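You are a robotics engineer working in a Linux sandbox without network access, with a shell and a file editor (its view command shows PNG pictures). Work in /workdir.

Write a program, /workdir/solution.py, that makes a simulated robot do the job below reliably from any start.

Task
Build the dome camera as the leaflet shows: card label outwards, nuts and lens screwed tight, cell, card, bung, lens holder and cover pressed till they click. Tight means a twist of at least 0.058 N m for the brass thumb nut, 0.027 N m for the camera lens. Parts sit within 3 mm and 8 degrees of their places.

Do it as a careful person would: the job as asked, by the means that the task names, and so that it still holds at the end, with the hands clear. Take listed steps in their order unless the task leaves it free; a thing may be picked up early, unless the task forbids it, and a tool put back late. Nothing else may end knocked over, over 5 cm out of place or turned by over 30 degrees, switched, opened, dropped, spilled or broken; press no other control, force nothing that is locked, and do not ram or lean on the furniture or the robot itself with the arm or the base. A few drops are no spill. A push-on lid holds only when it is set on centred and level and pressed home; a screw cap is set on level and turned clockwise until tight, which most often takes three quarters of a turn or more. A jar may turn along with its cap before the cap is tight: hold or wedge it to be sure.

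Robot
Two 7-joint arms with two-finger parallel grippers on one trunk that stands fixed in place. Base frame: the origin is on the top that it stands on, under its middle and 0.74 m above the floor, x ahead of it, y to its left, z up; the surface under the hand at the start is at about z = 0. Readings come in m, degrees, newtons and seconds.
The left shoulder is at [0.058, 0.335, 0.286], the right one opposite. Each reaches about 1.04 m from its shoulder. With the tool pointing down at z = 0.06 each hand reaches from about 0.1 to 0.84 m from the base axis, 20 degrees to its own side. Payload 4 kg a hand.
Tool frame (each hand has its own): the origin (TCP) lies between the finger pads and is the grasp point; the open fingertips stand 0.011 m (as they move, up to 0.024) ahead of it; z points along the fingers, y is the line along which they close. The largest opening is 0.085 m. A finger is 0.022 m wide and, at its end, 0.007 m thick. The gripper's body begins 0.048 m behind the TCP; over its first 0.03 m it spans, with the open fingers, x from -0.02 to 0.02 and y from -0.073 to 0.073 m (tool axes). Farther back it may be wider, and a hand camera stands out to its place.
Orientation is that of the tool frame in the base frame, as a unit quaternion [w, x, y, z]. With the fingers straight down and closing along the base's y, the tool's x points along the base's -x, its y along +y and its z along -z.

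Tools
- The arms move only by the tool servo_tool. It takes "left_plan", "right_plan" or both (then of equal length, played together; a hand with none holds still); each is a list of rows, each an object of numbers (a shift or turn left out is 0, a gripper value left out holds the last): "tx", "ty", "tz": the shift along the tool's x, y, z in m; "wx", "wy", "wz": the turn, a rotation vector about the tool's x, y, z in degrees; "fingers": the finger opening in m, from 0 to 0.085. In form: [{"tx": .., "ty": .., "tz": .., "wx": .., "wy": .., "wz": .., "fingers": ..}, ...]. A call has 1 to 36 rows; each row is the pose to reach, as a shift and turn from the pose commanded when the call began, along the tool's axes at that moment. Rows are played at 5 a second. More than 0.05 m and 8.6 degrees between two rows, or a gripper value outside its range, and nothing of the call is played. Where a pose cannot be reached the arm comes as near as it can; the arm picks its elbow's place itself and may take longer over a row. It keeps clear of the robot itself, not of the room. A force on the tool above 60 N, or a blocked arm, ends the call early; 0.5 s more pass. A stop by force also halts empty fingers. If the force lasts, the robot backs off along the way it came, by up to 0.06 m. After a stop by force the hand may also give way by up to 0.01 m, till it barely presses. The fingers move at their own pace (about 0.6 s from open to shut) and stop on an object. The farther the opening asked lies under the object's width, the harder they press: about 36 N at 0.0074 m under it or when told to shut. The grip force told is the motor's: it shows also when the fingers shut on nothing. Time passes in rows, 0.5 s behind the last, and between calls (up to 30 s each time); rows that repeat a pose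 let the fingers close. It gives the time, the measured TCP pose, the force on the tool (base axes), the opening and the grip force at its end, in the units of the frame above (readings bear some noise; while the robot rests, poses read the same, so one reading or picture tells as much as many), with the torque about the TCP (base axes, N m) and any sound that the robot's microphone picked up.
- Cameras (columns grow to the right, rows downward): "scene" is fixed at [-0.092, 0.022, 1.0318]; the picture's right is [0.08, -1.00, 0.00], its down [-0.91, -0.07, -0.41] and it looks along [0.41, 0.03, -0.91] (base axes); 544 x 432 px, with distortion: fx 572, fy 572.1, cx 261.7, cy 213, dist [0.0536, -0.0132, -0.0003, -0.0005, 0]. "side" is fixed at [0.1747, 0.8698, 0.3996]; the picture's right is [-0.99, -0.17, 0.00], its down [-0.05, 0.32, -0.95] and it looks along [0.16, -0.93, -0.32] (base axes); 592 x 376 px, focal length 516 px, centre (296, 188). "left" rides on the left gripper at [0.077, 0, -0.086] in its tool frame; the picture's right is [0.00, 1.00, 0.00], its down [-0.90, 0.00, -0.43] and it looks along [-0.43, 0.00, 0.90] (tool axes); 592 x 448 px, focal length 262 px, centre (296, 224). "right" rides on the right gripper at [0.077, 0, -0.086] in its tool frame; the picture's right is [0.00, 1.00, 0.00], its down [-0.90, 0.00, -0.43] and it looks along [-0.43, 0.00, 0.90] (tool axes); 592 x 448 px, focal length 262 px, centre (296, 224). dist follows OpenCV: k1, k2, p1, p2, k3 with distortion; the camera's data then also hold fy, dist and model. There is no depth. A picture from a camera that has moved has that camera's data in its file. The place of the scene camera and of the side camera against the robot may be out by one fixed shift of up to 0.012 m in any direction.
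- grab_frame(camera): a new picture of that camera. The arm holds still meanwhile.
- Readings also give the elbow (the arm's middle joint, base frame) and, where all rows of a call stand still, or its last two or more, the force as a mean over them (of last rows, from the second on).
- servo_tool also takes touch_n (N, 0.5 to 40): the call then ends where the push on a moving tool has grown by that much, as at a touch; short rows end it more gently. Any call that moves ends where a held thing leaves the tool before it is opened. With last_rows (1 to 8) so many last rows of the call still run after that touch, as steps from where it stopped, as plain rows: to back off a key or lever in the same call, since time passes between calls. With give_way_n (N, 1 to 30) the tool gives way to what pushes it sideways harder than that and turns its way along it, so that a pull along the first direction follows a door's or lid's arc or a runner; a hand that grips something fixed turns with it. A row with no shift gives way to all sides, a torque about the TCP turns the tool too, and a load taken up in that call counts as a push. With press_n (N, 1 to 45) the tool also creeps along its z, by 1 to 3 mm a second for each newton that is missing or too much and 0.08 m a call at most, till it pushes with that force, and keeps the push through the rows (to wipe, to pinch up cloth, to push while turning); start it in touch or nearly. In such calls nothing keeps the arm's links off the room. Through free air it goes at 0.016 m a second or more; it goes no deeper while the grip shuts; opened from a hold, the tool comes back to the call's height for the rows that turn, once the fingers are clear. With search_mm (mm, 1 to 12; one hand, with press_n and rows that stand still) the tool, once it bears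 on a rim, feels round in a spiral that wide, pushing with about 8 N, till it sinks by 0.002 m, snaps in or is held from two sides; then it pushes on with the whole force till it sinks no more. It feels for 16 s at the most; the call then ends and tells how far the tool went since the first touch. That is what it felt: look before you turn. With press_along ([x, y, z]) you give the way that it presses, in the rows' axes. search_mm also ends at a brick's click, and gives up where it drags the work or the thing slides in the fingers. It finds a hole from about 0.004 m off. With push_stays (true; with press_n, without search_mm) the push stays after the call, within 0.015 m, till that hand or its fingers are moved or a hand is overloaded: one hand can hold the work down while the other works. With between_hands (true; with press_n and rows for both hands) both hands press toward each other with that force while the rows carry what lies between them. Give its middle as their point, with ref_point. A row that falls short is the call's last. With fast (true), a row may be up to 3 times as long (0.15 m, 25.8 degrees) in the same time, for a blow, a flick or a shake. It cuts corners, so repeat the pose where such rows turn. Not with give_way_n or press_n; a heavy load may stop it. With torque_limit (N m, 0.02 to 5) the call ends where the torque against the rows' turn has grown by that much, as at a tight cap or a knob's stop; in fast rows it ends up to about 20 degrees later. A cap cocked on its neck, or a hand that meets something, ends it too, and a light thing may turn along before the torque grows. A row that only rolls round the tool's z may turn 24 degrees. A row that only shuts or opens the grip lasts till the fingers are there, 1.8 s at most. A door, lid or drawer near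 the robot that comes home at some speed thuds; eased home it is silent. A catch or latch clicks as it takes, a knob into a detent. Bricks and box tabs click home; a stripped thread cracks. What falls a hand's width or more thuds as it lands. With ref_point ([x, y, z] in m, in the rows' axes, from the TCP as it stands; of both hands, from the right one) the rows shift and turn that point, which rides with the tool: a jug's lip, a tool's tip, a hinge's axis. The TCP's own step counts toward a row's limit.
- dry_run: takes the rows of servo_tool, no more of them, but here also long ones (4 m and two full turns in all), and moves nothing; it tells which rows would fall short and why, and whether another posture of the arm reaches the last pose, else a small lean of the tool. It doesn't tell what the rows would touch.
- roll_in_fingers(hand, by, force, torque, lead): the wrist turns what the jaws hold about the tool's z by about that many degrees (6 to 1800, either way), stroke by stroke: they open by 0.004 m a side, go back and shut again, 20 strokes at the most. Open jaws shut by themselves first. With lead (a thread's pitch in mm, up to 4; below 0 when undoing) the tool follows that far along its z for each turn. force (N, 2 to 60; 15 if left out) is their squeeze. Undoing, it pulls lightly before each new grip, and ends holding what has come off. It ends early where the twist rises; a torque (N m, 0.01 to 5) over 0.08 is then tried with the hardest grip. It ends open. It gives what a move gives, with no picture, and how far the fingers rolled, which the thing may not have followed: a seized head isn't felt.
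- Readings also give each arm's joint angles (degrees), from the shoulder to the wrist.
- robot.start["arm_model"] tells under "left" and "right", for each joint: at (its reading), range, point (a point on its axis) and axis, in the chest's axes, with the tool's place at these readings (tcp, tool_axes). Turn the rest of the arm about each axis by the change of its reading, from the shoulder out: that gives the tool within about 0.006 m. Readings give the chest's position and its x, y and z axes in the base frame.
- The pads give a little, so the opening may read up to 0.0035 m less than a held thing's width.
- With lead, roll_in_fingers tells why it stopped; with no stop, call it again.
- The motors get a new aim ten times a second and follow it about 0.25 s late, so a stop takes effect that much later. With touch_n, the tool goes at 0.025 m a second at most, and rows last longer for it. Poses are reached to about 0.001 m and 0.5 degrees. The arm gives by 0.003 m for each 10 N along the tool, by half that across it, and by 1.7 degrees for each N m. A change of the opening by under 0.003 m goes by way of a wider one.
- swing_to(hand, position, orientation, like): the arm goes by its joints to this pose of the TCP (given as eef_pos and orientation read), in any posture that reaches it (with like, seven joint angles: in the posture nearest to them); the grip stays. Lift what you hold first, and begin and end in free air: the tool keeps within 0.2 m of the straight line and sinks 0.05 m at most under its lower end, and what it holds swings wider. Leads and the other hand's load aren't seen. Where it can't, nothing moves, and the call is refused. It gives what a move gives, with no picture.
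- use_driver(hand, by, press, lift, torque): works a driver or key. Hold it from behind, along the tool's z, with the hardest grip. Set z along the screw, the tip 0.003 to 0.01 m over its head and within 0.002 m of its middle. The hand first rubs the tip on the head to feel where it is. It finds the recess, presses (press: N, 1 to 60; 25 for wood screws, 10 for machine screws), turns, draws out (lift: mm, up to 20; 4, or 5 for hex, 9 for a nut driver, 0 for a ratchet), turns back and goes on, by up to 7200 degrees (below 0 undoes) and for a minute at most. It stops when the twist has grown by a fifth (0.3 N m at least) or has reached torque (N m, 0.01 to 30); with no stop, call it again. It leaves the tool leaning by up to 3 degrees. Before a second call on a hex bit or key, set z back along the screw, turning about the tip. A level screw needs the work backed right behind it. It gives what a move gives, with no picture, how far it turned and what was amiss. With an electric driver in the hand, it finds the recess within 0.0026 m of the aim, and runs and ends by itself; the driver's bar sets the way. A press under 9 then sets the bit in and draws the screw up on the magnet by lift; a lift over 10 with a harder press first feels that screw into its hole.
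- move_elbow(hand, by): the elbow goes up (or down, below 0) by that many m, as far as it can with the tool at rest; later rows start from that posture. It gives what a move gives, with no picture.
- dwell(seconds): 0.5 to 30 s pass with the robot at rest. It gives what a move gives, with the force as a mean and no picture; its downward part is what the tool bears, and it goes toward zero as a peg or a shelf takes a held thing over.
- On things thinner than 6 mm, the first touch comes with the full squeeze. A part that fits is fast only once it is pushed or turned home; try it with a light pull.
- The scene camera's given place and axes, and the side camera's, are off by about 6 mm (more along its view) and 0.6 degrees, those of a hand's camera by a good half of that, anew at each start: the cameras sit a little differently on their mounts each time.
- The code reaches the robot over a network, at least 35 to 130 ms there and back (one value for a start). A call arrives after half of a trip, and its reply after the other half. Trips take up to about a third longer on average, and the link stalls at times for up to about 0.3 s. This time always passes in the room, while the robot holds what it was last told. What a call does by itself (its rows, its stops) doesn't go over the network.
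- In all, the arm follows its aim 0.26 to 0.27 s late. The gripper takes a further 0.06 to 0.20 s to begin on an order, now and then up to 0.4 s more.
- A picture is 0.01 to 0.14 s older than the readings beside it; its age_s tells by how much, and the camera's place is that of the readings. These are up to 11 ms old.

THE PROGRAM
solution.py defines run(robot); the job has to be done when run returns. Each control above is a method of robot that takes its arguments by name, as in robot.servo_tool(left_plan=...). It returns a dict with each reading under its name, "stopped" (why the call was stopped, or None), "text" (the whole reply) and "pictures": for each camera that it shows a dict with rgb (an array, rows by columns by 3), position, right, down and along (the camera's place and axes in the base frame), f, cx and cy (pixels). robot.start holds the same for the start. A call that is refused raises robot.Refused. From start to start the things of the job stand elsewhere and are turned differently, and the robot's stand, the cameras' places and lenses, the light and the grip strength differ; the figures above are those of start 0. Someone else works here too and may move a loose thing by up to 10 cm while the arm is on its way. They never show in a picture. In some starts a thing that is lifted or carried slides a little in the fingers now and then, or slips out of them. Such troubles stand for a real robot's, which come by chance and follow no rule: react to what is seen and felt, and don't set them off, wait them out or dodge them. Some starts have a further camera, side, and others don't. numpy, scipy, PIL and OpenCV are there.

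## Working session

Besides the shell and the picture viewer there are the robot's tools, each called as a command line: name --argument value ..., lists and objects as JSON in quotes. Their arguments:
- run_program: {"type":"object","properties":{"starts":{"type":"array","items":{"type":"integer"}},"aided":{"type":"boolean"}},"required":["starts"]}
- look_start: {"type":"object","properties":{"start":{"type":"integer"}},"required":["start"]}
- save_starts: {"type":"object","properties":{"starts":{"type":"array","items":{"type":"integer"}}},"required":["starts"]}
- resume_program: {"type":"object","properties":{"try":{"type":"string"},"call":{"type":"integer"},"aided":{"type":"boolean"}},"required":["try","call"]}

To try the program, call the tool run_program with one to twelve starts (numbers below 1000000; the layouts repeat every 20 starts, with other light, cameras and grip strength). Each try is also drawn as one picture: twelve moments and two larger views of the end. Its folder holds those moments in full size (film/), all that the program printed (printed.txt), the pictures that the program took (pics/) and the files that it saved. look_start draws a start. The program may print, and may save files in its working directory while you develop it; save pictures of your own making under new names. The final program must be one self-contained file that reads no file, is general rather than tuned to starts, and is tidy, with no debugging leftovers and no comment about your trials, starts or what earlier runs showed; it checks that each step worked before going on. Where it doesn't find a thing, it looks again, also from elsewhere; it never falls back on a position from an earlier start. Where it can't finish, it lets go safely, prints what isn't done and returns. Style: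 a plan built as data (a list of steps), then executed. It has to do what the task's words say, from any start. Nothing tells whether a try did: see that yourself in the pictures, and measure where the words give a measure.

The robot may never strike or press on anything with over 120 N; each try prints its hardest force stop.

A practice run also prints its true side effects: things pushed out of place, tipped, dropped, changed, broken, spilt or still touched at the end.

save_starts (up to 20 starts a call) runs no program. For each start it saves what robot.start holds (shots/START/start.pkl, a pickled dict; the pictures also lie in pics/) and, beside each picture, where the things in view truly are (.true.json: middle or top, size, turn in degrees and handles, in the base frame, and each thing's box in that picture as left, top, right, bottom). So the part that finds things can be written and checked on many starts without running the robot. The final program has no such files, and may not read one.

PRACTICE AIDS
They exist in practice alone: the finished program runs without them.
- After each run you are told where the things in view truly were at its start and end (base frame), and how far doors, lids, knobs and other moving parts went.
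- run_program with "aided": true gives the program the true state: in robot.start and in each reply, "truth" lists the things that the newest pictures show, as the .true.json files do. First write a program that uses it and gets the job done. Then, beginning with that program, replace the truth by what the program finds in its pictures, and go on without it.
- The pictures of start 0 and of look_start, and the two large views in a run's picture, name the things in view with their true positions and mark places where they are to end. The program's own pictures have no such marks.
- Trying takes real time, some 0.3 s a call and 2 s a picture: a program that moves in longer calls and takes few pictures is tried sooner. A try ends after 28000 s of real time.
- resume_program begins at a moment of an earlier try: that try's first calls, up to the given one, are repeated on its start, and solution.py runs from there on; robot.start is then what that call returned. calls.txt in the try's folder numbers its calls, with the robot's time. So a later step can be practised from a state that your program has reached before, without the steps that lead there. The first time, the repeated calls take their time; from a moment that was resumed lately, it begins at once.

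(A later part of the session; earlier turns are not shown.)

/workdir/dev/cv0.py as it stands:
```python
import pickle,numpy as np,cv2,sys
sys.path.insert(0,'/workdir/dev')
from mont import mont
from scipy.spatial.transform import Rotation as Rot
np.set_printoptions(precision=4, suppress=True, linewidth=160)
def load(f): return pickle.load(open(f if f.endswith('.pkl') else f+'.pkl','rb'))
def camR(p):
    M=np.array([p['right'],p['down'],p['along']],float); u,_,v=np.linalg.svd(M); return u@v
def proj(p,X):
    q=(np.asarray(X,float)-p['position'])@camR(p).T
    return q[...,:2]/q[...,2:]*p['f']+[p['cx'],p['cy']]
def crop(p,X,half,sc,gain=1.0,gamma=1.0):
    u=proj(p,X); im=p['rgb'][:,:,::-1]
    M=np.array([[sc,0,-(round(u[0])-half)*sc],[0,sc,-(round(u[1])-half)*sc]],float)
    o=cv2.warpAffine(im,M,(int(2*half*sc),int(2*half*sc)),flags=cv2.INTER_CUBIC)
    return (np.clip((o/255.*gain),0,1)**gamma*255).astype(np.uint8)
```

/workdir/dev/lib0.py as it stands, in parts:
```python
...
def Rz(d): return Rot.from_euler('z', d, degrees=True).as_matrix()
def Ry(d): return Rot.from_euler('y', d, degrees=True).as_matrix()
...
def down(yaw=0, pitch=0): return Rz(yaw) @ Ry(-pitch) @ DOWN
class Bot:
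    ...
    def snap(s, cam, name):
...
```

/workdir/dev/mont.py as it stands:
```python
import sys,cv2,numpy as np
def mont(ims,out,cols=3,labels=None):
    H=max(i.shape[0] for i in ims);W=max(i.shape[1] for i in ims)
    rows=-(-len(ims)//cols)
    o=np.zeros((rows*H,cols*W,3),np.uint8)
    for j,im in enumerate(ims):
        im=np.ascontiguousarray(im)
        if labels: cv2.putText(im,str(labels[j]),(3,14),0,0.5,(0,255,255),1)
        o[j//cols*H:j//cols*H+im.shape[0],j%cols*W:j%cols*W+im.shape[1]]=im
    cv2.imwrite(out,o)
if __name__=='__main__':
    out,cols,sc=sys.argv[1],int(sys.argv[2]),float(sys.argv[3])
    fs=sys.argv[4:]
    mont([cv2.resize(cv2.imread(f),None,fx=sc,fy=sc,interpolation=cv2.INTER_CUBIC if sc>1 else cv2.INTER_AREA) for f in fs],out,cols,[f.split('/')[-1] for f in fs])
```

run_program --starts '[20]'

```text
start 20: the program ran to its end; ended at 110 s after 73 calls; force stops 0; side effects: none; picture: runs/004_start20/film.png
truly, at the start (base frame, m): drying capsule middle [0.152, -0.025, 0.012], turned -26.0 degrees; blue circuit board middle [0.335, 0.195, 0.023], turned -90.0 degrees; green sensor board middle [0.335, 0.295, 0.02], turned -90.0 degrees; board spacer middle [0.387, 0.356, 0.015], turned 143.0 degrees; board spacer middle [0.483, 0.034, 0.014], turned -149.0 degrees; board spacer middle [0.481, -0.001, 0.014], turned 56.0 degrees; night lamp ring middle [0.33, -0.105, 0.02], turned -90.0 degrees; lens collar middle [0.128, 0.046, 0.009], turned 12.0 degrees; clock cell middle [0.466, 0.127, 0.021], turned 159.0 degrees; memory card middle [0.255, 0.28, 0.024], turned -90.0 degrees; cable hole bung middle [0.472, 0.275, 0.018], turned -4.0 degrees; brass thumb nut middle [0.446, -0.02, 0.013],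 turned -64.0 degrees; brass thumb nut middle [0.091, -0.207, 0.005], turned 52.0 degrees; brass thumb nut middle [0.518, -0.205, 0.005], turned 149.0 degrees; lens holder middle [0.262, -0.342, 0.018], turned 60.0 degrees; camera lens middle [0.153, -0.317, 0.011], turned -138.0 degrees
truly, at the end (base frame, m): drying capsule middle [0.152, -0.025, 0.012], turned -26.0 degrees; blue circuit board middle [0.335, 0.195, 0.023], turned -90.0 degrees; green sensor board middle [0.335, 0.295, 0.02], turned -90.0 degrees; board spacer middle [0.387, 0.356, 0.015], turned 143.0 degrees; board spacer middle [0.483, 0.034, 0.014], turned -149.0 degrees; board spacer middle [0.481, -0.001, 0.014], turned 56.0 degrees; night lamp ring middle [0.33, -0.105, 0.02], turned -90.0 degrees; lens collar middle [0.128, 0.046, 0.009], turned 12.0 degrees; clock cell middle [0.466, 0.127, 0.021], turned 159.0 degrees; memory card middle [0.255, 0.28, 0.024], turned -90.0 degrees; cable hole bung middle [0.472, 0.275, 0.018], turned -4.0 degrees; brass thumb nut middle [0.446, -0.02, 0.013], turned -64.0 degrees; brass thumb nut middle [0.091, -0.207, 0.005], turned 52.0 degrees; brass thumb nut middle [0.518, -0.205, 0.005], turned 149.0 degrees; lens holder middle [0.262, -0.342, 0.018], turned 60.0 degrees; camera lens middle [0.153, -0.317, 0.011], turned -138.0 degrees
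.1 -0.2] [ 0.08 -0.08  0.32] 62.4
5.0 [-0.5 -4.4 -0.1] [ 0.08 -0.08  0.16] 63.4
-5.0 [-1.2 -0.1 -0.4] [ 0.08 -0.08  0.32] 64.4
20.0 [  0.1 -19.4   0.3] [ 0.08 -0.08  0.16] 65.5
-20.0 [-0.6  0.3 -0.2] [-0.   -0.16  0.32] 66.5
20.0 [ -0.8 -19.9  -0.4] [ 0.08 -0.08  0.16] 67.5
-20.0 [-0.6  0.4 -0.2] [-0.   -0.16  0.32] 68.5
dwell [-0.5  0.3 -0.1] [0.6, -0.7, -0.6]
dwell [-0.5  0.3 -0.1] [-0.7, -0.7, 0.8]
every row is in reach
move right [0.33, 0.0, 0.15] minnorm [ 95.7  45.4  75.5 105.6 -47.6  68.9 -94.3] got [ 96.   45.3  75.7 106.  -47.8  68.6 -94.4] t 72.9 err [-0.6 -0.6 -0.3] fk [-0.4437  0.1731 -0.1101]
swing left [0.33   0.1092 0.2125] want [-12.5  29.5   0.  137.8 -72.1  67.9 -13.4] got [-11.8  29.3   0.9 138.  -72.2  68.1 -13.3] t 83.2 [0.3299 0.1096 0.2123] None fk [-0.0002 -0.     -0.0002]
move right [0.33, 0.0, 0.15] minnorm [ 95.7  45.4  75.5 105.6 -47.6  68.9 -94.4] got [ 95.9  45.2  75.6 105.8 -47.5  68.7 -94.2] t 84.0 err [-0.1 -0.3  0.6] fk [-0.4808 -0.436  -0.1592]
 right t 85.6 p [ 0.3299 -0.0004  0.1506] rv [-0.13  0.   90.16] F [0.9, -0.4, -0.2] T [0.03, 0.02, 0.03] op 0.085 g 0.0 stop None 
 right t 87.9 p [ 0.3299 -0.0004  0.1505] rv [-0.13  0.   90.16] F [-1.3, -0.3, 1.2] T [0.0, -0.01, -0.02] op 0.0564 g 0.0 stop None 
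 right t 90.2 p [ 0.3299 -0.0004  0.1505] rv [-0.13  0.   90.16] F [0.0, 0.0, -0.4] T [0.01, -0.02, -0.03] op 0.0298 g 0.1 stop None 
 right t 92.5 p [ 0.3299 -0.0004  0.1505] rv [-0.13  0.   90.16] F [0.3, 0.3, 0.0] T [0.01, -0.04, 0.02] op 0.0142 g 0.0 stop None 
 right t 94.7 p [ 0.3299 -0.0004  0.1504] rv [-0.13  0.   90.16] F [-0.1, -0.5, -0.1] T [0.01, -0.01, 0.03] op 0.0002 g 17.3 stop None 
move right [0.33, 0.0, 0.15] minnorm [  98.3   59.1   92.7  105.7  -59.5   84.2 -173.4] got [  98.3   59.1   92.5  105.6  -59.5   84.2 -173.6] t 98.0 err [-0.1  1.  -0.3] fk [-0.5111 -0.0569 -0.2127]
 right t 100.4 p [0.3299 0.0006 0.1505] rv [0.   0.   0.11] F [0.6, -0.1, -0.9] T [0.0, -0.03, -0.02] op 0.0852 g 0.0 stop None 
 right t 102.8 p [0.3299 0.0006 0.1504] rv [0.   0.   0.11] F [-0.3, 0.5, 0.6] T [0.02, 0.02, -0.04] op 0.0566 g 0.0 stop None 
 right t 104.9 p [0.3299 0.0006 0.1504] rv [0.   0.   0.11] F [0.9, 0.1, -0.5] T [0.02, 0.0, 0.02] op 0.0305 g 0.0 stop None 
 right t 107.4 p [0.3299 0.0006 0.1504] rv [0.   0.   0.11] F [0.3, 0.0, -0.2] T [0.02, 0.02, -0.01] op 0.0143 g 0.0 stop None 
 right t 109.5 p [0.3299 0.0006 0.1503] rv [0.   0.   0.11] F [-0.7, -0.4, 0.7] T [-0.01, -0.01, 0.0] op 0.0 g 17.4 stop None
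```

```bash
cd /workdir; cut -c1-260 runs/004_start20/printed.txt
```

```text
swing left [0.33, 0.3, 0.2] want [  6.1   3.6   0.  125.1  -0.   51.4 173.9] got [  4.7   3.5  -1.6 125.1   0.3  51.3 173.7] t 2.3 [0.33   0.2999 0.2001] None fk [-0.0002  0.0001  0.0002]
swing right [0.33, -0.2, 0.2] want [ 25.4   7.2   0.  120.9   0.   51.9 154.6] got [ 23.    7.4  -2.9 120.7   0.6  52.2 154. ] t 6.1 [ 0.3299 -0.1993  0.1999] None fk [-0.0005 -0.0006 -0.0001]
swing right [0.33, 0.03, 0.2] want [  52.9   25.     0.    95.     0.    59.9 -142.9] got [  54.5   25.     2.1   95.1   -0.8   60.  -142.2] t 21.8 [0.3306 0.0298 0.1996] None fk [-0.0007 -0.0004  0.0003]
move right [0.33, 0.03, 0.1] minnorm [  54.1   33.5    1.8  102.7   -1.4   43.8 -141.7] got [  54.4   33.4    2.1  102.8   -2.    43.7 -141.3] t 23.0 err [-0.5  0.7  0.2] fk [-0.5892  0.1864  0.4096]
move right [0.33, 0.03, 0.1] minnorm [  71.2   35.2   27.1  103.4  -21.3   46.4 -213.5] got [  97.9   65.    88.1  104.5  -66.1   82.1 -175.2] t 26.3 err [-0.4  0.1  0.2] fk [-0.4186  0.182   0.0828]
move right [0.33, 0.03, 0.1] minnorm [ 95.3  54.5  74.6 104.3 -57.   69.3 -92.1] got [ 94.7  54.   73.9 104.4 -56.9  69.  -92. ] t 29.4 err [ 0.8 -0.6 -0.3] fk [-0.4443  0.0588 -0.134 ]
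move right [0.33, 0.03, 0.1] minnorm [ 87.5  43.4  55.1 104.  -42.7  56.1 -14.1] got [ 87.8  43.6  55.6 103.8 -42.7  56.6 -14.3] t 32.5 err [-0.1 -0.1  0.6] fk [ 0.4023 -0.2073  0.0022]
move right [0.33, 0.03, 0.1] minnorm [ 95.3  54.6  74.8 104.3 -57.1  69.5 -92. ] got [ 95.6  54.6  74.7 104.3 -56.8  69.2 -92.8] t 35.6 err [-0.9  0.8 -0.1] fk [ 0.1252 -0.8683 -0.2698]
move right [0.45, -0.1, 0.15] minnorm [ 73.5  48.9  76.  100.5 -50.   72.6 -74.6] got [ 73.   48.9  75.8 100.5 -50.4  72.6 -74. ] t 37.5 err [ 1.7 -0.6 -1. ] fk [-0.2986  0.2424 -0.097 ]
move right [0.15, -0.05, 0.15] minnorm [132.9  44.5  97.5 128.7 -48.5  68.  -99.5] got [ 133.7   42.2   95.8  129.   -47.2   65.5 -101.9] t 39.7 err [-2.3 -0.7 -0.4] fk [ 0.2728 -0.3366  0.0423]
move right [0.33, 0.03, 0.1] minnorm [ 95.   53.9  73.8 104.3 -56.4  68.7 -92.6] got [ 93.8  52.4  70.9 103.7 -54.4  67.  -94.3] t 41.8 err [ 1.3  0.5 -0.9] fk [-0.5717  0.0177 -0.1106]
move right [0.33, 0.03, 0.1] minnorm [ 77.8  41.3  59.2 127.1 -88.2  59.4 -49.2] got [ 73.8  37.5  51.5 127.1 -87.2  52.9 -49.7] t 43.3 err [-0.6  0.8  0.2] fk [-0.8542 -0.1759  0.0281]
move right [0.33, 0.03, 0.1] minnorm [ 91.4  47.5  63.6 104.2 -49.   61.1 -98.7] got [ 94.1  51.5  70.5 104.5 -54.   65.7 -94.2] t 44.8 err [ 0.7 -0.4  0.4] fk [-0.6451 -0.3701  0.0286]
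small
0 [-0.1  0.1  0.1] [ 0.08 -0.08  0.32] 45.9
0 [0.  0.  0.1] [ 0.08 -0.08  0.32] 46.9
0 [0.  0.  0.1] [ 0.08 -0.08  0.32] 47.9
0.2 [0.  0.  0.1] [ 0.08 -0.08  0.32] 48.9
0.2 [0.  0.  0.1] [ 0.08 -0.08  0.32] 50.0
0.2 [0. 0. 0.] [ 0.08 -0.08  0.32] 51.0
0.2 [ 0.  -1.   0.2] [ 0.08 -0.08  0.16] 52.0
-0.2 [ 0.  -1.   0.1] [ 0.08 -0.08  0.16] 53.1
-0.2 [-0.3 -0.1  0.2] [ 0.08 -0.08  0.32] 54.1
-0.2 [-0.3 -0.1  0.2] [ 0.08 -0.08  0.16] 55.1
-0.2 [-0.3 -0.1  0.2] [ 0.08 -0.08  0.16] 56.2
1.0 [-0.3 -1.   0. ] [ 0.08 -0.08  0.16] 57.2
-1.0 [-0.5 -0.1  0.1] [ 0.08 -0.08  0.32] 58.2
1.0 [-0.4 -1.   0. ] [ 0.08 -0.08  0.16] 59.3
-1.0 [-0.4  0.  -0.1] [ 0.08 -0.08  0.32] 60.3
5.0 [ 0.  -4.3 -0.1] [ 0.08 -0.08  0.16] 61.3
-5.0 [-0.3 -0.1 -0.2] [ 0.08 -0.08  0.32] 62.4
5.0 [-0.5 -4.4 -0.1] [ 0.08 -0.08  0.16] 63.4
-5.0 [-1.2 -0.1 -0.4] [ 0.08 -0.08  0.32] 64.4
20.0 [  0.1 -19.4   0.3] [ 0.08 -0.08  0.16] 65.5
-20.0 [-0.6  0.3 -0.2] [-0.   -0.16  0.32] 66.5
20.0 [ -0.8 -19.9  -0.4] [ 0.08 -0.08  0.16] 67.5
-20.0 [-0.6  0.4 -0.2] [-0.   -0.16  0.32] 68.5
dwell [-0.5  0.3 -0.1] [0.6, -0.7, -0.6]
dwell [-0.5  0.3 -0.1] [-0.7, -0.7, 0.8]
every row is in reach
move right [0.33, 0.0, 0.15] minnorm [ 95.7  45.4  75.5 105.6 -47.6  68.9 -94.3] got [ 96.   45.3  75.7 106.  -47.8  68.6 -94.4] t 72.9 err [-0.6 -0.6 -0.3] fk [-0.4437  0.1731 -0.1101]
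swing left [0.33   0.1092 0.2125] want [-12.5  29.5   0.  137.8 -72.1  67.9 -13.4] got [-11.8  29.3   0.9 138.  -72.2  68.1 -13.3] t 83.2 [0.3299 0.1096 0.2123] None fk [-0.0002 -0.     -0.0002]
move right [0.33, 0.0, 0.15] minnorm [ 95.7  45.4  75.5 105.6 -47.6  68.9 -94.4] got [ 95.9  45.2  75.6 105.8 -47.5  68.7 -94.2] t 84.0 err [-0.1 -0.3  0.6] fk [-0.4808 -0.436  -0.1592]
 right t 85.6 p [ 0.3299 -0.0004  0.1506] rv [-0.13  0.   90.16] F [0.9, -0.4, -0.2] T [0.03, 0.02, 0.03] op 0.085 g 0.0 stop None 
 right t 87.9 p [ 0.3299 -0.0004  0.1505] rv [-0.13  0.   90.16] F [-1.3, -0.3, 1.2] T [0.0, -0.01, -0.02] op 0.0564 g 0.0 stop None 
 right t 90.2 p [ 0.3299 -0.0004  0.1505] rv [-0.13  0.   90.16] F [0.0, 0.0, -0.4] T [0.01, -0.02, -0.03] op 0.0298 g 0.1 stop None 
 right t 92.5 p [ 0.3299 -0.0004  0.1505] rv [-0.13  0.   90.16] F [0.3, 0.3, 0.0] T [0.01, -0.04, 0.02] op 0.0142 g 0.0 stop None 
 right t 94.7 p [ 0.3299 -0.0004  0.1504] rv [-0.13  0.   90.16] F [-0.1, -0.5, -0.1] T [0.01, -0.01, 0.03] op 0.0002 g 17.3 stop None 
move right [0.33, 0.0, 0.15] minnorm [  98.3   59.1   92.7  105.7  -59.5   84.2 -173.4] got [  98.3   59.1   92.5  105.6  -59.5   84.2 -173.6] t 98.0 err [-0.1  1.  -0.3] fk [-0.5111 -0.0569 -0.2127]
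 right t 100.4 p [0.3299 0.0006 0.1505] rv [0.   0.   0.11] F [0.6, -0.1, -0.9] T [0.0, -0.03, -0.02] op 0.0852 g 0.0 stop None 
 right t 102.8 p [0.3299 0.0006 0.1504] rv [0.   0.   0.11] F [-0.3, 0.5, 0.6] T [0.02, 0.02, -0.04] op 0.0566 g 0.0 stop None 
 right t 104.9 p [0.3299 0.0006 0.1504] rv [0.   0.   0.11] F [0.9, 0.1, -0.5] T [0.02, 0.0, 0.02] op 0.0305 g 0.0 stop None 
 right t 107.4 p [0.3299 0.0006 0.1504] rv [0.   0.   0.11] F [0.3, 0.0, -0.2] T [0.02, 0.02, -0.01] op 0.0143 g 0.0 stop None 
 right t 109.5 p [0.3299 0.0006 0.1503] rv [0.   0.   0.11] F [-0.7, -0.4, 0.7] T [-0.01, -0.01, 0.0] op 0.0 g 17.4 stop None 
```

```bash
cd /workdir; python3 - <<'E'
import sys; sys.path.insert(0,'dev')
from cv0 import *
R='runs/004_start20/'
def plane(p,o,ex,ey,w,h,res):
    u,v=np.meshgrid(np.arange(-w/2,w/2,res),np.arange(-h/2,h/2,res))
    X=np.array(o)+u[...,None]*ex+v[...,None]*ey
    m=proj(p,X).astype(np.float32)
    im=cv2.remap(p['rgb'][:,:,::-1],m[...,0],m[...,1],cv2.INTER_CUBIC)
    im=((im/255.)**0.5*255).astype(np.uint8)
    for k in np.arange(-0.1,0.11,0.01):
        c=(0,0,255) if abs(k)<1e-6 else (0,200,0)
        x=int((k+w/2)/res);y=int((k+h/2-0.05)/res)
        ov=im.copy();cv2.line(ov,(x,0),(x,9999),c,1);im=cv2.addWeighted(im,.7,ov,.3,0)
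    for k in np.arange(-0.2,0.05,0.01):
        c=(0,0,255) if abs(k)<1e-6 else (0,200,0)
        y=int((k+h/2+0.06)/res)
        ov=im.copy();cv2.line(ov,(0,y),(9999,y),c,1);im=cv2.addWeighted(im,.7,ov,.3,0)
    return im
ims=[]
for k in (0,1,3,5,8):
    p=load(R+'g%d'%k); t,T=p['right_pose']
    ims.append(plane(p,t-T[:,2]*0.06,np.array([1.,0,0]),T[:,2],0.2,0.2,0.00035))
ims.append(load(R+'h3')['rgb'][:,:,::-1])
mont(ims,'v/a.png',3)
E
```

```text
(no output)
```

View /workdir/v/a.png

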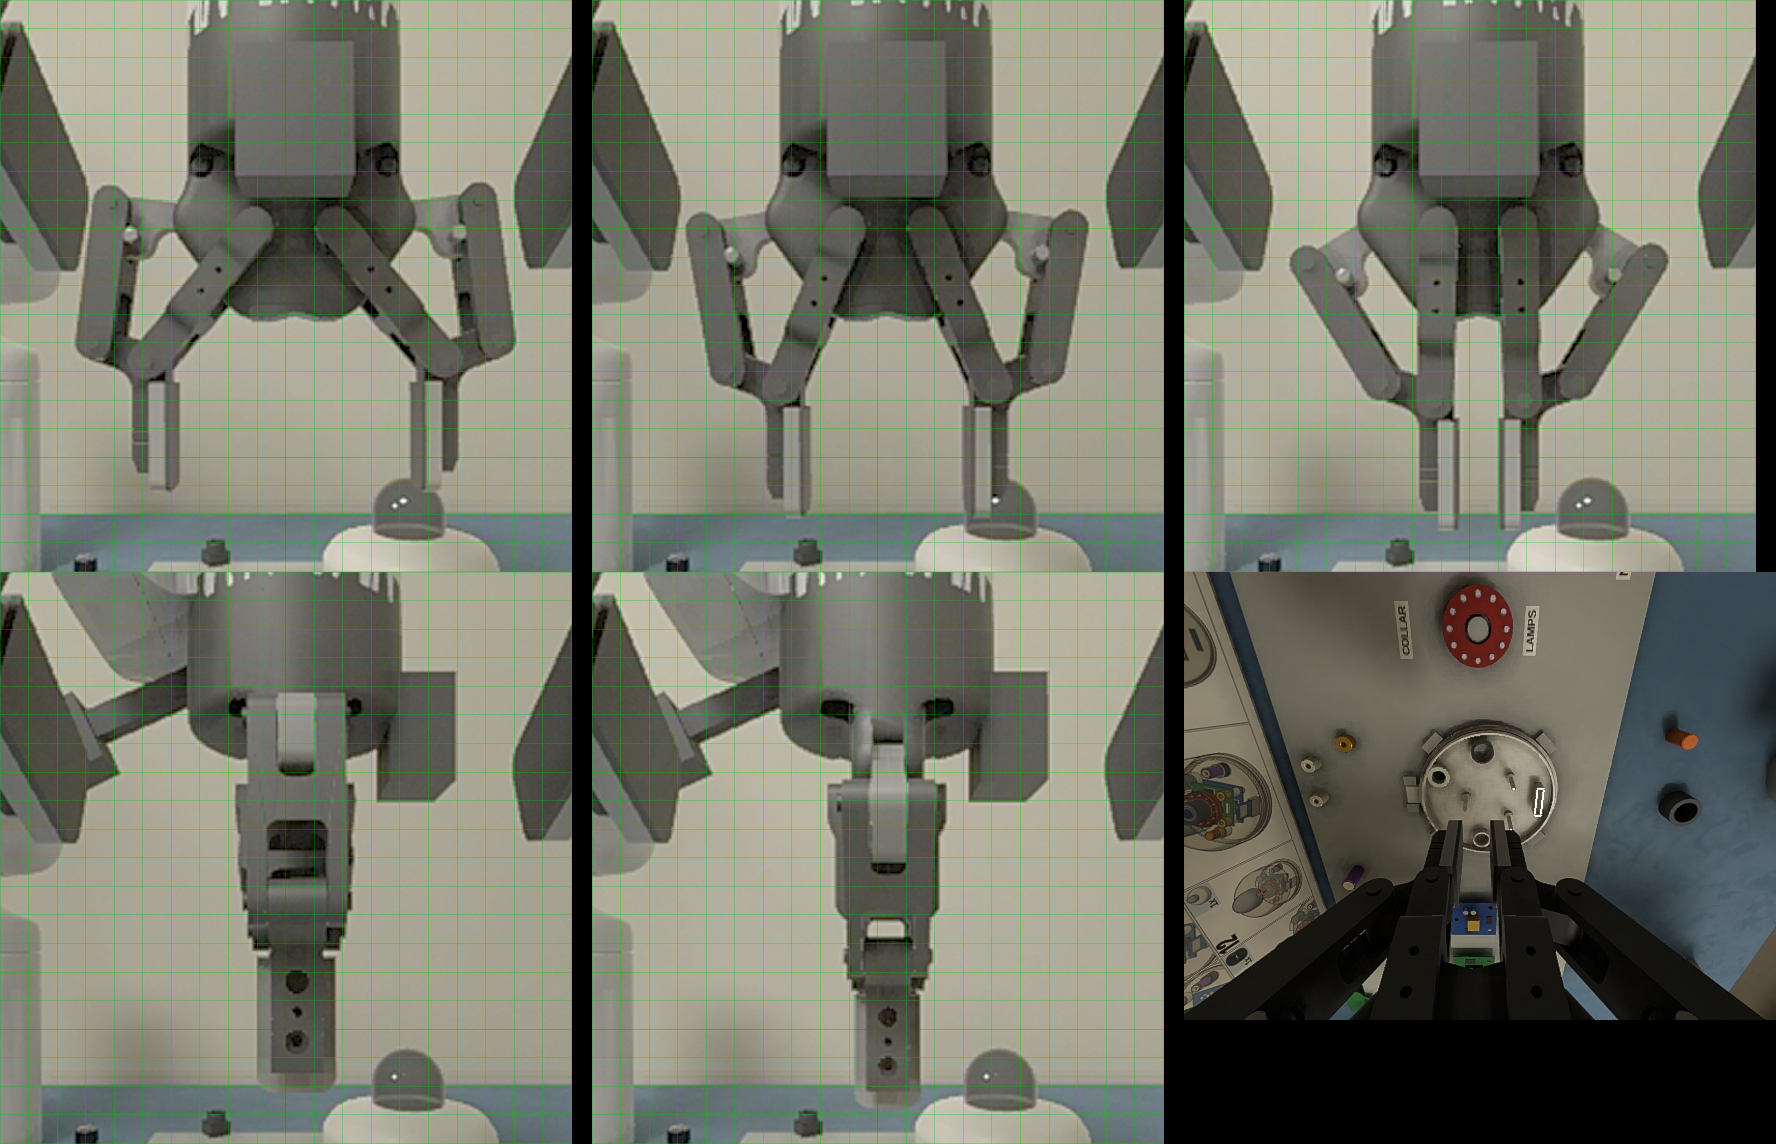

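```bash
cd /workdir
python3 - <<'E'
import sys; sys.path.insert(0,'dev')
from cv0 import *
R='runs/003_start0/'
def tri(obs):
    A=np.zeros((3,3));b=np.zeros(3)
    for n,u in obs:
        p=load(R+n); d=np.array([(u[0]-p['cx'])/p['f'],(u[1]-p['cy'])/p['f'],1])@camR(p);d/=np.linalg.norm(d)
        M=np.eye(3)-np.outer(d,d);A+=M;b+=M@p['position']
    return np.linalg.solve(A,b)
o={'b12':(1184,896),'b9':(592,896),'b8':(0,896),'b7':(1184,448),'b2':(1184,0)}
def T(name,**k): print(name,tri([(n,np.subtract(u,o[n])) for n,u in k.items()])-[0.33,0.035,0])
T('cell',b12=(1386,1113),b9=(797,1120),b8=(299,1033),b7=(1485,605),b2=(1390,218))
T('caps',b12=(1552,1111),b9=(954,1119),b8=(299,1191),b7=(1482,713),b2=(1546,220))
T('bung',b12=(1428,1183),b9=(845,1156),b8=(232,1075),b7=(1406,645),b2=(1433,275))
T('stud',b12=(1425,1055),b9=(829,1117),b7=(1541,677))
T('stud',b12=(1509,1055),b9=(916,1117),b7=(1527,720))
T('stud',b12=(1466,1143),b9=(875,1162),b7=(1454,700))
T('card',b12=(1466,1012),b9=(868,1049),b7=(1579,679),b2=(1466,123))
mont([crop(load(R+n),(0.33,0.035,0.02),130,3.3,1.2,0.8) for n in ('b9','b2')],'v/a.png',2)
E
```

```text
cell [-0.0018 -0.0531  0.0219]
caps [-0.0017  0.0399  0.0222]
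bung [ 0.0378 -0.0295  0.0232]
stud [-0.0288 -0.0269  0.0428]
stud [-0.0282  0.0134  0.0429]
stud [ 0.0135 -0.0074  0.0424]
card [-0.0558 -0.0076  0.0283]
```

View /workdir/v/a.png

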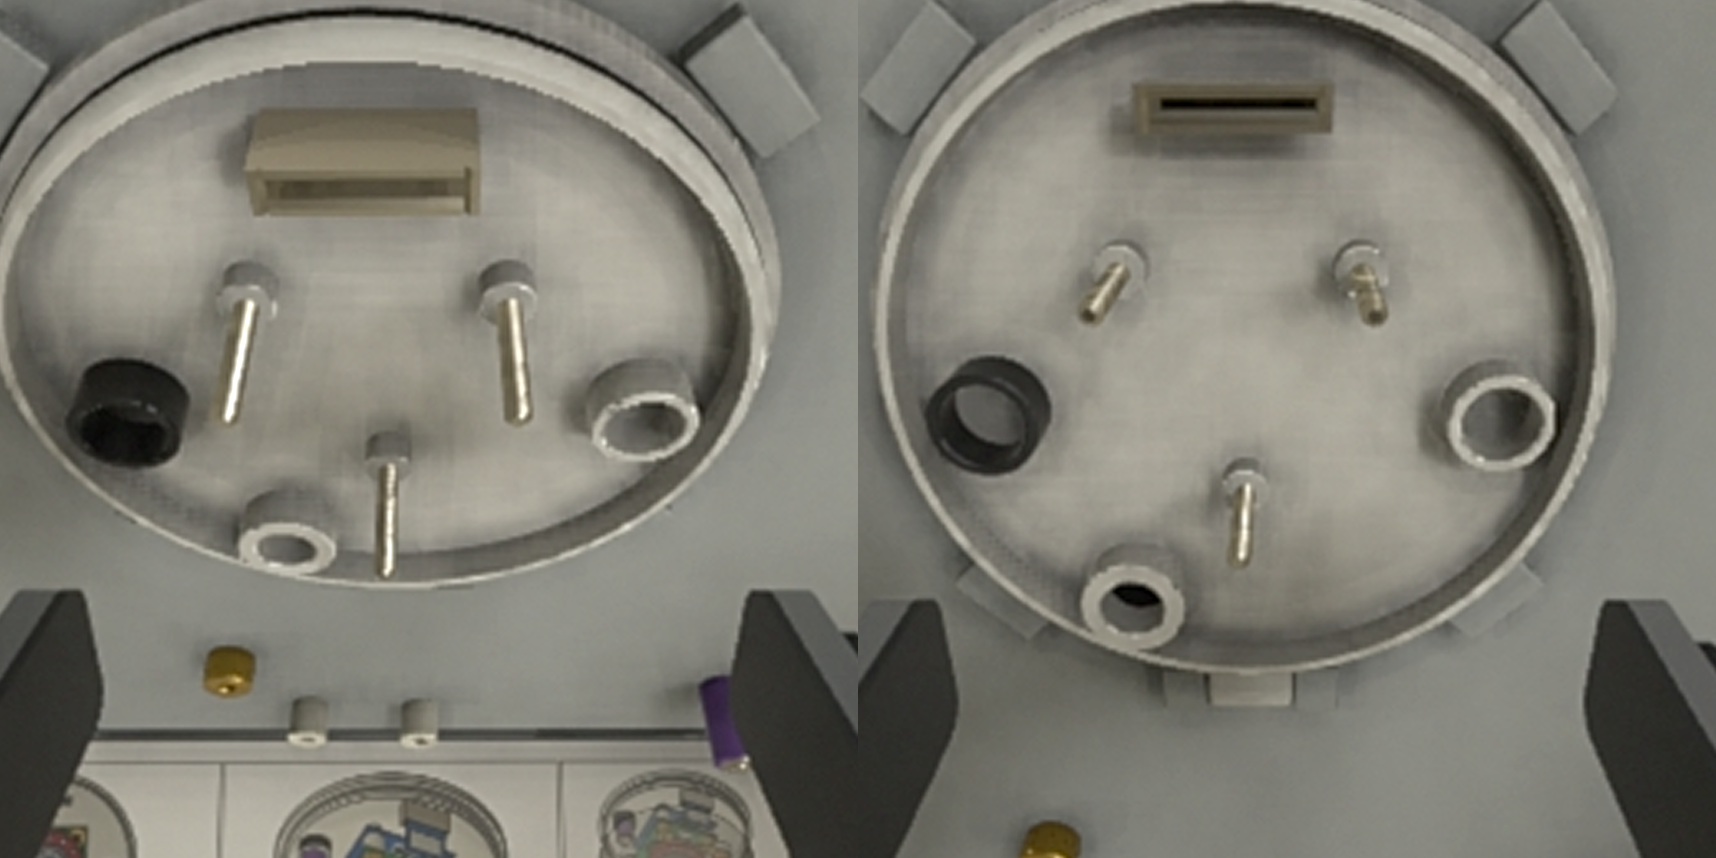

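```bash
cd /workdir; cat > dev/fit0.py <<'E'
from cv0 import *
from scipy.optimize import least_squares
def circle(c,r,n=24):
    a=np.arange(n)*2*np.pi/n; e=np.c_[np.cos(a),np.sin(a),0*a]
    return np.c_[np.array(c)+r*e, -e[:,1],e[:,0],0*a]
def line(a,b,n=6):
    a,b=np.array(a,float),np.array(b,float); t=(np.arange(n)[:,None]+.5)/n
    return np.c_[a+t*(b-a),np.tile((b-a)/np.linalg.norm(b-a),(n,1))]
def poly(P,n=6): return np.vstack([line(P[i],P[(i+1)%len(P)],n) for i in range(len(P))])
def rect(c,a,b,n=6): return poly([np.array(c)+[sx*a,sy*b,0] for sx,sy in((1,1),(-1,1),(-1,-1),(1,-1))],n)
class V:
    def __init__(s,p):
        s.p=p;s.R=camR(p);s.t=np.array(p['position']);s.f=p['f'];s.c=np.array([p['cx'],p['cy']])
        s.im=cv2.GaussianBlur(p['rgb'].astype(np.float32),(0,0),0.7)
        g=cv2.GaussianBlur(p['rgb'],(0,0),1).max(2)
    def proj(s,X,k):
        q=(X-s.t)@s.R.T
        q=(q-k[:3]/1000)@Rot.from_rotvec(k[3:6],degrees=True).as_matrix()
        f=s.f*(1+k[6]/100) if len(k)>6 else s.f
        return q[:,:2]/q[:,2:]*f+s.c-0.5
    def edges(s,E,pol,k,reach):
        u=s.proj(E[:,:3],k);d=s.proj(E[:,:3]+E[:,3:]*1e-4,k)-u;d/=np.linalg.norm(d,axis=1)[:,None]
        n=np.c_[-d[:,1],d[:,0]]
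        t=np.arange(-reach-1,reach+1.01,0.25)
        m=(u[:,None]+t[None,:,None]*n[:,None]).astype(np.float32)
        pr=cv2.remap(s.im,m[...,0],m[...,1],cv2.INTER_CUBIC,borderMode=cv2.BORDER_REPLICATE)
        g=pr[:,4:]-pr[:,:-4];t=t[2:-2]
        sc=np.where(pol[:,None]==0,np.linalg.norm(g,axis=2)/1.73,g.mean(2)*pol[:,None])
        pk=np.zeros_like(sc);pk[:,1:-1]=np.where((sc[:,1:-1]>=sc[:,2:])&(sc[:,1:-1]>=sc[:,:-2]),sc[:,1:-1],0)
        i=np.clip((pk*np.exp(-.5*(t/reach)**2)).argmax(1),1,len(t)-2);r=np.arange(len(i))
        a,b,c=sc[r,i-1],sc[r,i],sc[r,i+1]
        o=t[i]+0.25*np.clip(0.5*(a-c)/np.minimum(a-2*b+c,-1e-6),-.5,.5)
        w=np.clip(pk[r,i]/8,0,1)*(u>3).all(1)*(u<np.array([588,444])).all(1)*~((u[:,1]>270)&(np.abs(u[:,0]-296)>88))
        return n,u+o[:,None]*n,w
def fit(views,model,x0,reaches=(4,3,2,1.5,1.5),prior=None):
    x=np.array(x0,float)
    for reach in reaches:
        obs=[v.edges(*model(x,i),reach) for i,v in enumerate(views)]
        def res(x):
            out=[]
            for i,(v,(n,tg,w)) in enumerate(zip(views,obs)):
                E,_,k=model(x,i); out.append(w*((v.proj(E[:,:3],k)-tg)*n).sum(1))
            return np.concatenate(out+[(x-x0)*(0.01 if prior is None else prior)])
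        r=least_squares(res,x,loss='cauchy',f_scale=reach/4,max_nfev=12);x=r.x
    w=np.concatenate([o[2] for o in obs]);e=r.fun[:len(w)][w>0.8]
    print('med',np.median(np.abs(e)),'n',len(e))
    return x
def draw(v,E,k,X,half,sc):
    im=crop(v.p,X,half,sc,1.2,0.8);u0=np.round(proj(v.p,X))-half
    for u in (v.proj(E[:,:3],k)-u0)*sc: cv2.circle(im,(int(round(u[0])),int(round(u[1]))),1,(0,0,255),-1)
    return im
E
cat > dev/f1.py <<'E'
from fit0 import *
vs=[V(load('runs/003_start0/b%d'%i)) for i in range(13)]
D=dict(bx=322,by=28,rz=20,ri=60,ro=63,cx=6,cy=-46.5,cz=22,ci=7.5,co=9.5,ax=6,ay=46.5,az=22,ai=7,ao=9,ux=46,uy=-22.5,uz=23,ui=6,uo=9.5,kx=-48,ky=0,kz=28,ka=3.2,kb=14,
 gx=330,gy=-105,gz=21,gr=25,gl=20.5,glz=22.5)
names=list(D)
def model(x,i):
    k=x[:7];d={n:v/1000 for n,v in zip(names,x[7:])};g=type('o',(),d);B=np.array([g.bx,g.by,0])
    L=[(circle(B+[0,0,g.rz],g.ri,72),1),(circle(B+[0,0,g.rz],g.ro,72),-1),(circle(B+[g.cx,g.cy,g.cz],g.ci),0),(circle(B+[g.cx,g.cy,g.cz],g.co),0),
    (circle(B+[g.ax,g.ay,g.az],g.ai),1),(circle(B+[g.ax,g.ay,g.az],g.ao),-1),(circle(B+[g.ux,g.uy,g.uz],g.ui),1),(circle(B+[g.ux,g.uy,g.uz],g.uo),-1),(rect(B+[g.kx,g.ky,g.kz],g.ka,g.kb),0),(circle([g.gx,g.gy,g.gz],g.gr,36),0)]
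    L+=[(circle([g.gx+g.gl*np.cos(a),g.gy+g.gl*np.sin(a),g.glz],0.002,8),-1) for a in np.arange(12)*np.pi/6]
    return np.vstack([l[0] for l in L]),np.concatenate([[l[1]]*len(l[0]) for l in L]),k
x=np.r_[np.zeros(7),list(D.values())]
x=fit(vs,model,x,(6,5,4),np.r_[[0.01]*6,100,.01,.01,[10]*(len(D)-8),0.01,0.01,10,10,10,10])
x=fit(vs,model,x,(3,2,1.5,1.5))
print(x[:7],{n:round(float(v),2) for n,v in zip(names,x[7:])})
E,_,k=model(x,0)
mont([draw(vs[i],E,k,(0.323,0.028,0.02),130,3.3) for i in (9,2,8,11)],'v/a.png',2)
for i,v in enumerate(vs):
    y=fit([v],lambda y,j:(model(x,0)[0]+np.r_[y[0]/1000,y[1]/1000,0,0,0,0],model(x,0)[1],x[:7]),[0,0],(1.5,1.5));print(i,y)
E
time python3 dev/f1.py | grep -v '^med' 
```

```text
[ 1.8265 -0.6445  5.1735  0.175  -0.1187  0.1014 -0.6534] {'bx': 321.14, 'by': 29.18, 'rz': 21.22, 'ri': 60.29, 'ro': 62.27, 'cx': 6.0, 'cy': -45.44, 'cz': 22.45, 'ci': 9.79, 'co': 9.79, 'ax': 6.05, 'ay': 45.47, 'az': 21.96, 'ai': 7.12, 'ao': 9.16, 'ux': 45.25, 'uy': -22.25, 'uz': 21.95, 'ui': 6.25, 'uo': 9.93, 'kx': -46.69, 'ky': 0.32, 'kz': 28.13, 'ka': 2.81, 'kb': 13.9, 'gx': 328.07, 'gy': -101.44, 'gz': 23.39, 'gr': 22.92, 'gl': 17.48, 'glz': 20.71}
0 [-0.026  -0.1069]
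1 [0.1162 0.1043]
2 [-0.0188 -0.0559]
3 [ 0.0568 -0.0214]
4 [-0.1704 -0.0104]
5 [ 0.0112 -0.0106]
6 [ 0.003  -0.0285]
7 [0.0344 0.2795]
8 [0.0552 0.1284]
9 [-0.1073  0.0467]
10 [-0.0038 -0.0448]
11 [0.1469 0.03  ]
12 [-0.1008 -0.1065]
real	0m33.854s
user	0m40.313s
sys	0m0.248s
```

View /workdir/v/a.png

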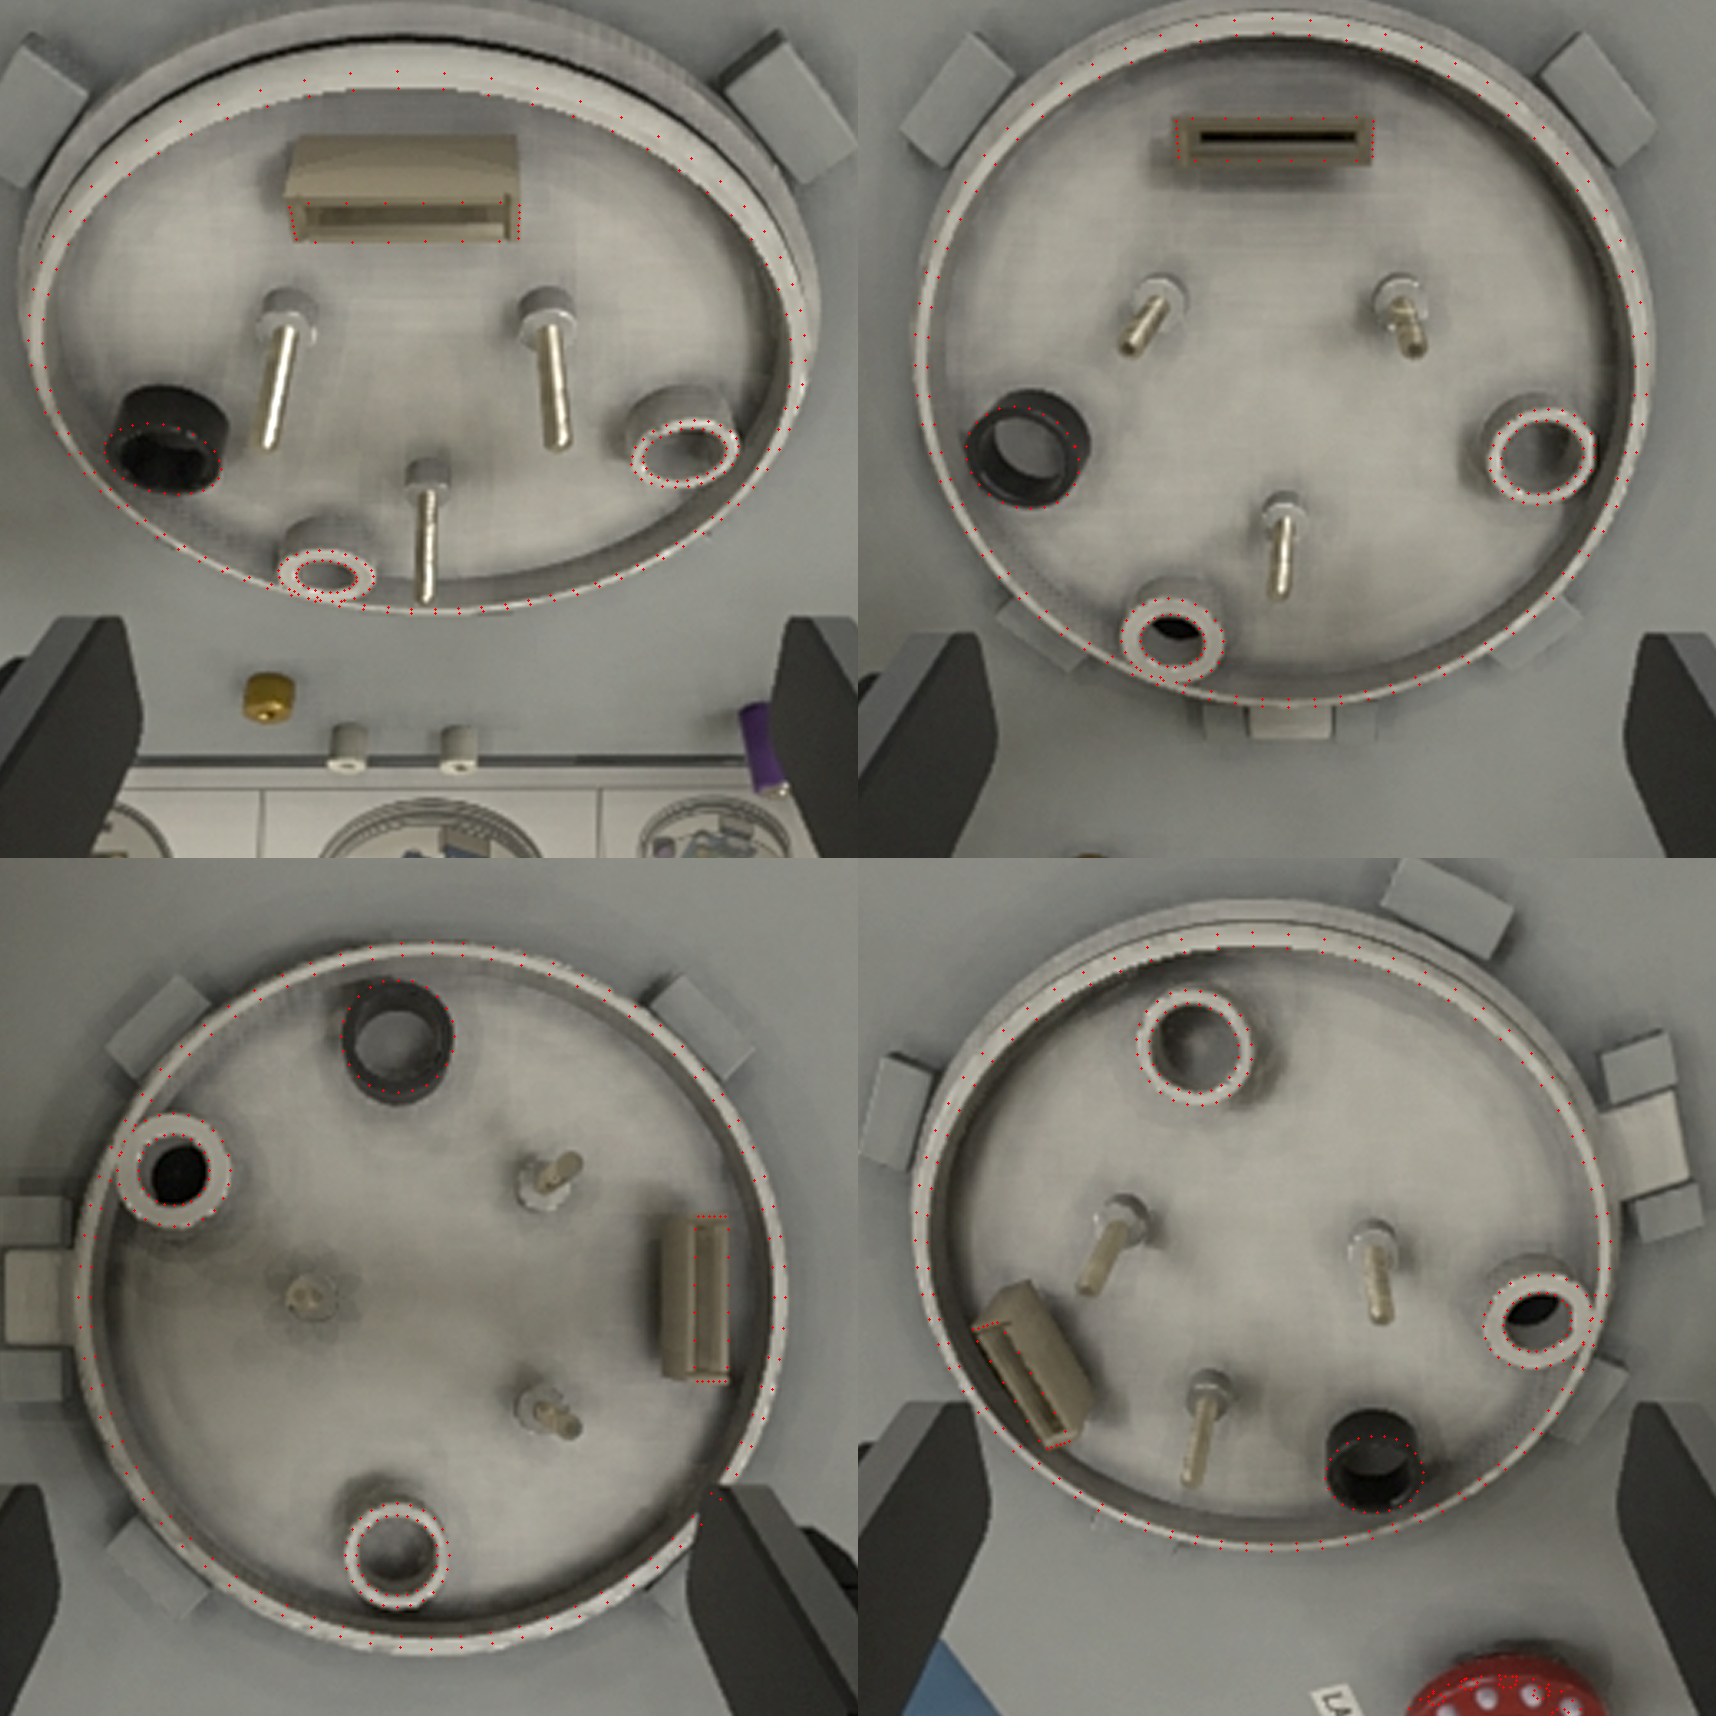

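```bash
cd /workdir; cat > dev/f1.py <<'E'
from fit0 import *
vs=[V(load('runs/003_start0/b%d'%i)) for i in (0,1,2,3,4,5,7,8,9,10,11,12)]+[V(load('runs/003_start0/ring%d'%i)) for i in (0,1)]
D=dict(bx=321,by=29.2,rz=21,ri=60.3,ro=62.3,cx=6,cy=-45.5,cz=22,co=9.7,ax=6,ay=45.5,az=22,ai=7.1,ao=9.1,ux=45.3,uy=-22.3,uz=22,ui=6.2,uo=10,kx=-46.5,ky=0,kz=28,ka=3.2,kb=14.5,
 gx=330,gy=-105,gz=23,gr=25,gl=20.5,glz=24,px=335,py=195,pz=19,pa=28, s1x=-20,s1y=-20,s2x=-20,s2y=20,s3x=22,s3y=0,sz=19,sr=4,st=1.8)
names=list(D)
def stud(c,r,eye):
    d=(eye-c)[:2];d/=np.linalg.norm(d);n=np.array([-d[1],d[0],0])
    return np.vstack([line(c+s*r*n+[0,0,.028],c+s*r*n+[0,0,.04],6) for s in(1,-1)])
def model(x,i):
    k=x[:7];d={n:v/1000 for n,v in zip(names,x[7:])};g=type('o',(),d);B=np.array([g.bx,g.by,0])
    L=[(circle(B+[0,0,g.rz],g.ri,72),1),(circle(B+[0,0,g.rz],g.ro,72),-1),(circle(B+[g.cx,g.cy,g.cz],g.co),1),
    (circle(B+[g.ax,g.ay,g.az],g.ai),1),(circle(B+[g.ax,g.ay,g.az],g.ao),-1),(circle(B+[g.ux,g.uy,g.uz],g.ui),1),(circle(B+[g.ux,g.uy,g.uz],g.uo),-1),(rect(B+[g.kx,g.ky,g.kz],g.ka,g.kb),0),(circle([g.gx,g.gy,g.gz],g.gr,36),0),(rect([g.px,g.py,g.pz],g.pa,g.pa,10),0)]
    L+=[(circle([g.gx+g.gl*np.cos(a),g.gy+g.gl*np.sin(a),g.glz],0.002,8),-1) for a in np.arange(12)*np.pi/6]
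    for c in ((g.s1x,g.s1y),(g.s2x,g.s2y),(g.s3x,g.s3y)):
        L+=[(circle(B+[*c,g.sz],g.sr,12),-1),(stud(B+[*c,0],g.st,vs[i].t),0)]
    return np.vstack([l[0] for l in L]),np.concatenate([[l[1]]*len(l[0]) for l in L]),k
x=np.r_[[1.8,-.6,4,.17,-.12,.1,0],list(D.values())]
x=fit(vs,model,x,(3,3),np.r_[[0.01]*6,100,.01,.01,[10]*(len(D)-2)])
print(x[:7])
x=fit(vs,model,x,(2,1.5,1.5))
print(x[:7],{n:round(float(v),2) for n,v in zip(names,x[7:])})
E,_,k=model(x,0)
mont([draw(vs[i],model(x,i)[0],k,X,h,330/h) for i,X,h in ((8,(0.323,0.028,0.02),80),(12,(0.33,-.105,0.02),60),(1,(0.335,.195,0.02),60))],'v/a.png',3)
E
time python3 dev/f1.py 
```

```text
med 0.29492799785420537 n 5611
[ 1.7733 -0.5575  5.3234  0.1991 -0.1052  0.0246 -0.0003]
med 0.23255920929605992 n 5397
[ 1.8349 -0.586   5.5222  0.2096 -0.1237  0.0235 -0.0444] {'bx': 321.2, 'by': 29.2, 'rz': 20.97, 'ri': 59.88, 'ro': 61.87, 'cx': 6.03, 'cy': -45.11, 'cz': 22.43, 'co': 9.7, 'ax': 5.96, 'ay': 45.13, 'az': 21.82, 'ai': 7.06, 'ao': 9.1, 'ux': 44.98, 'uy': -22.0, 'uz': 21.77, 'ui': 6.19, 'uo': 9.88, 'kx': -46.61, 'ky': -0.07, 'kz': 27.23, 'ka': 2.79, 'kb': 14.39, 'gx': 331.06, 'gy': -105.75, 'gz': 21.43, 'gr': 24.88, 'gl': 20.02, 'glz': 23.78, 'px': 336.3, 'py': 194.17, 'pz': 17.61, 'pa': 27.91, 's1x': -19.99, 's1y': -20.01, 's2x': -20.01, 's2y': 19.95, 's3x': 21.05, 's3y': -0.09, 'sz': 18.57, 'sr': 4.37, 'st': 1.89}
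real	0m35.076s
user	0m39.337s
sys	0m0.232s
```

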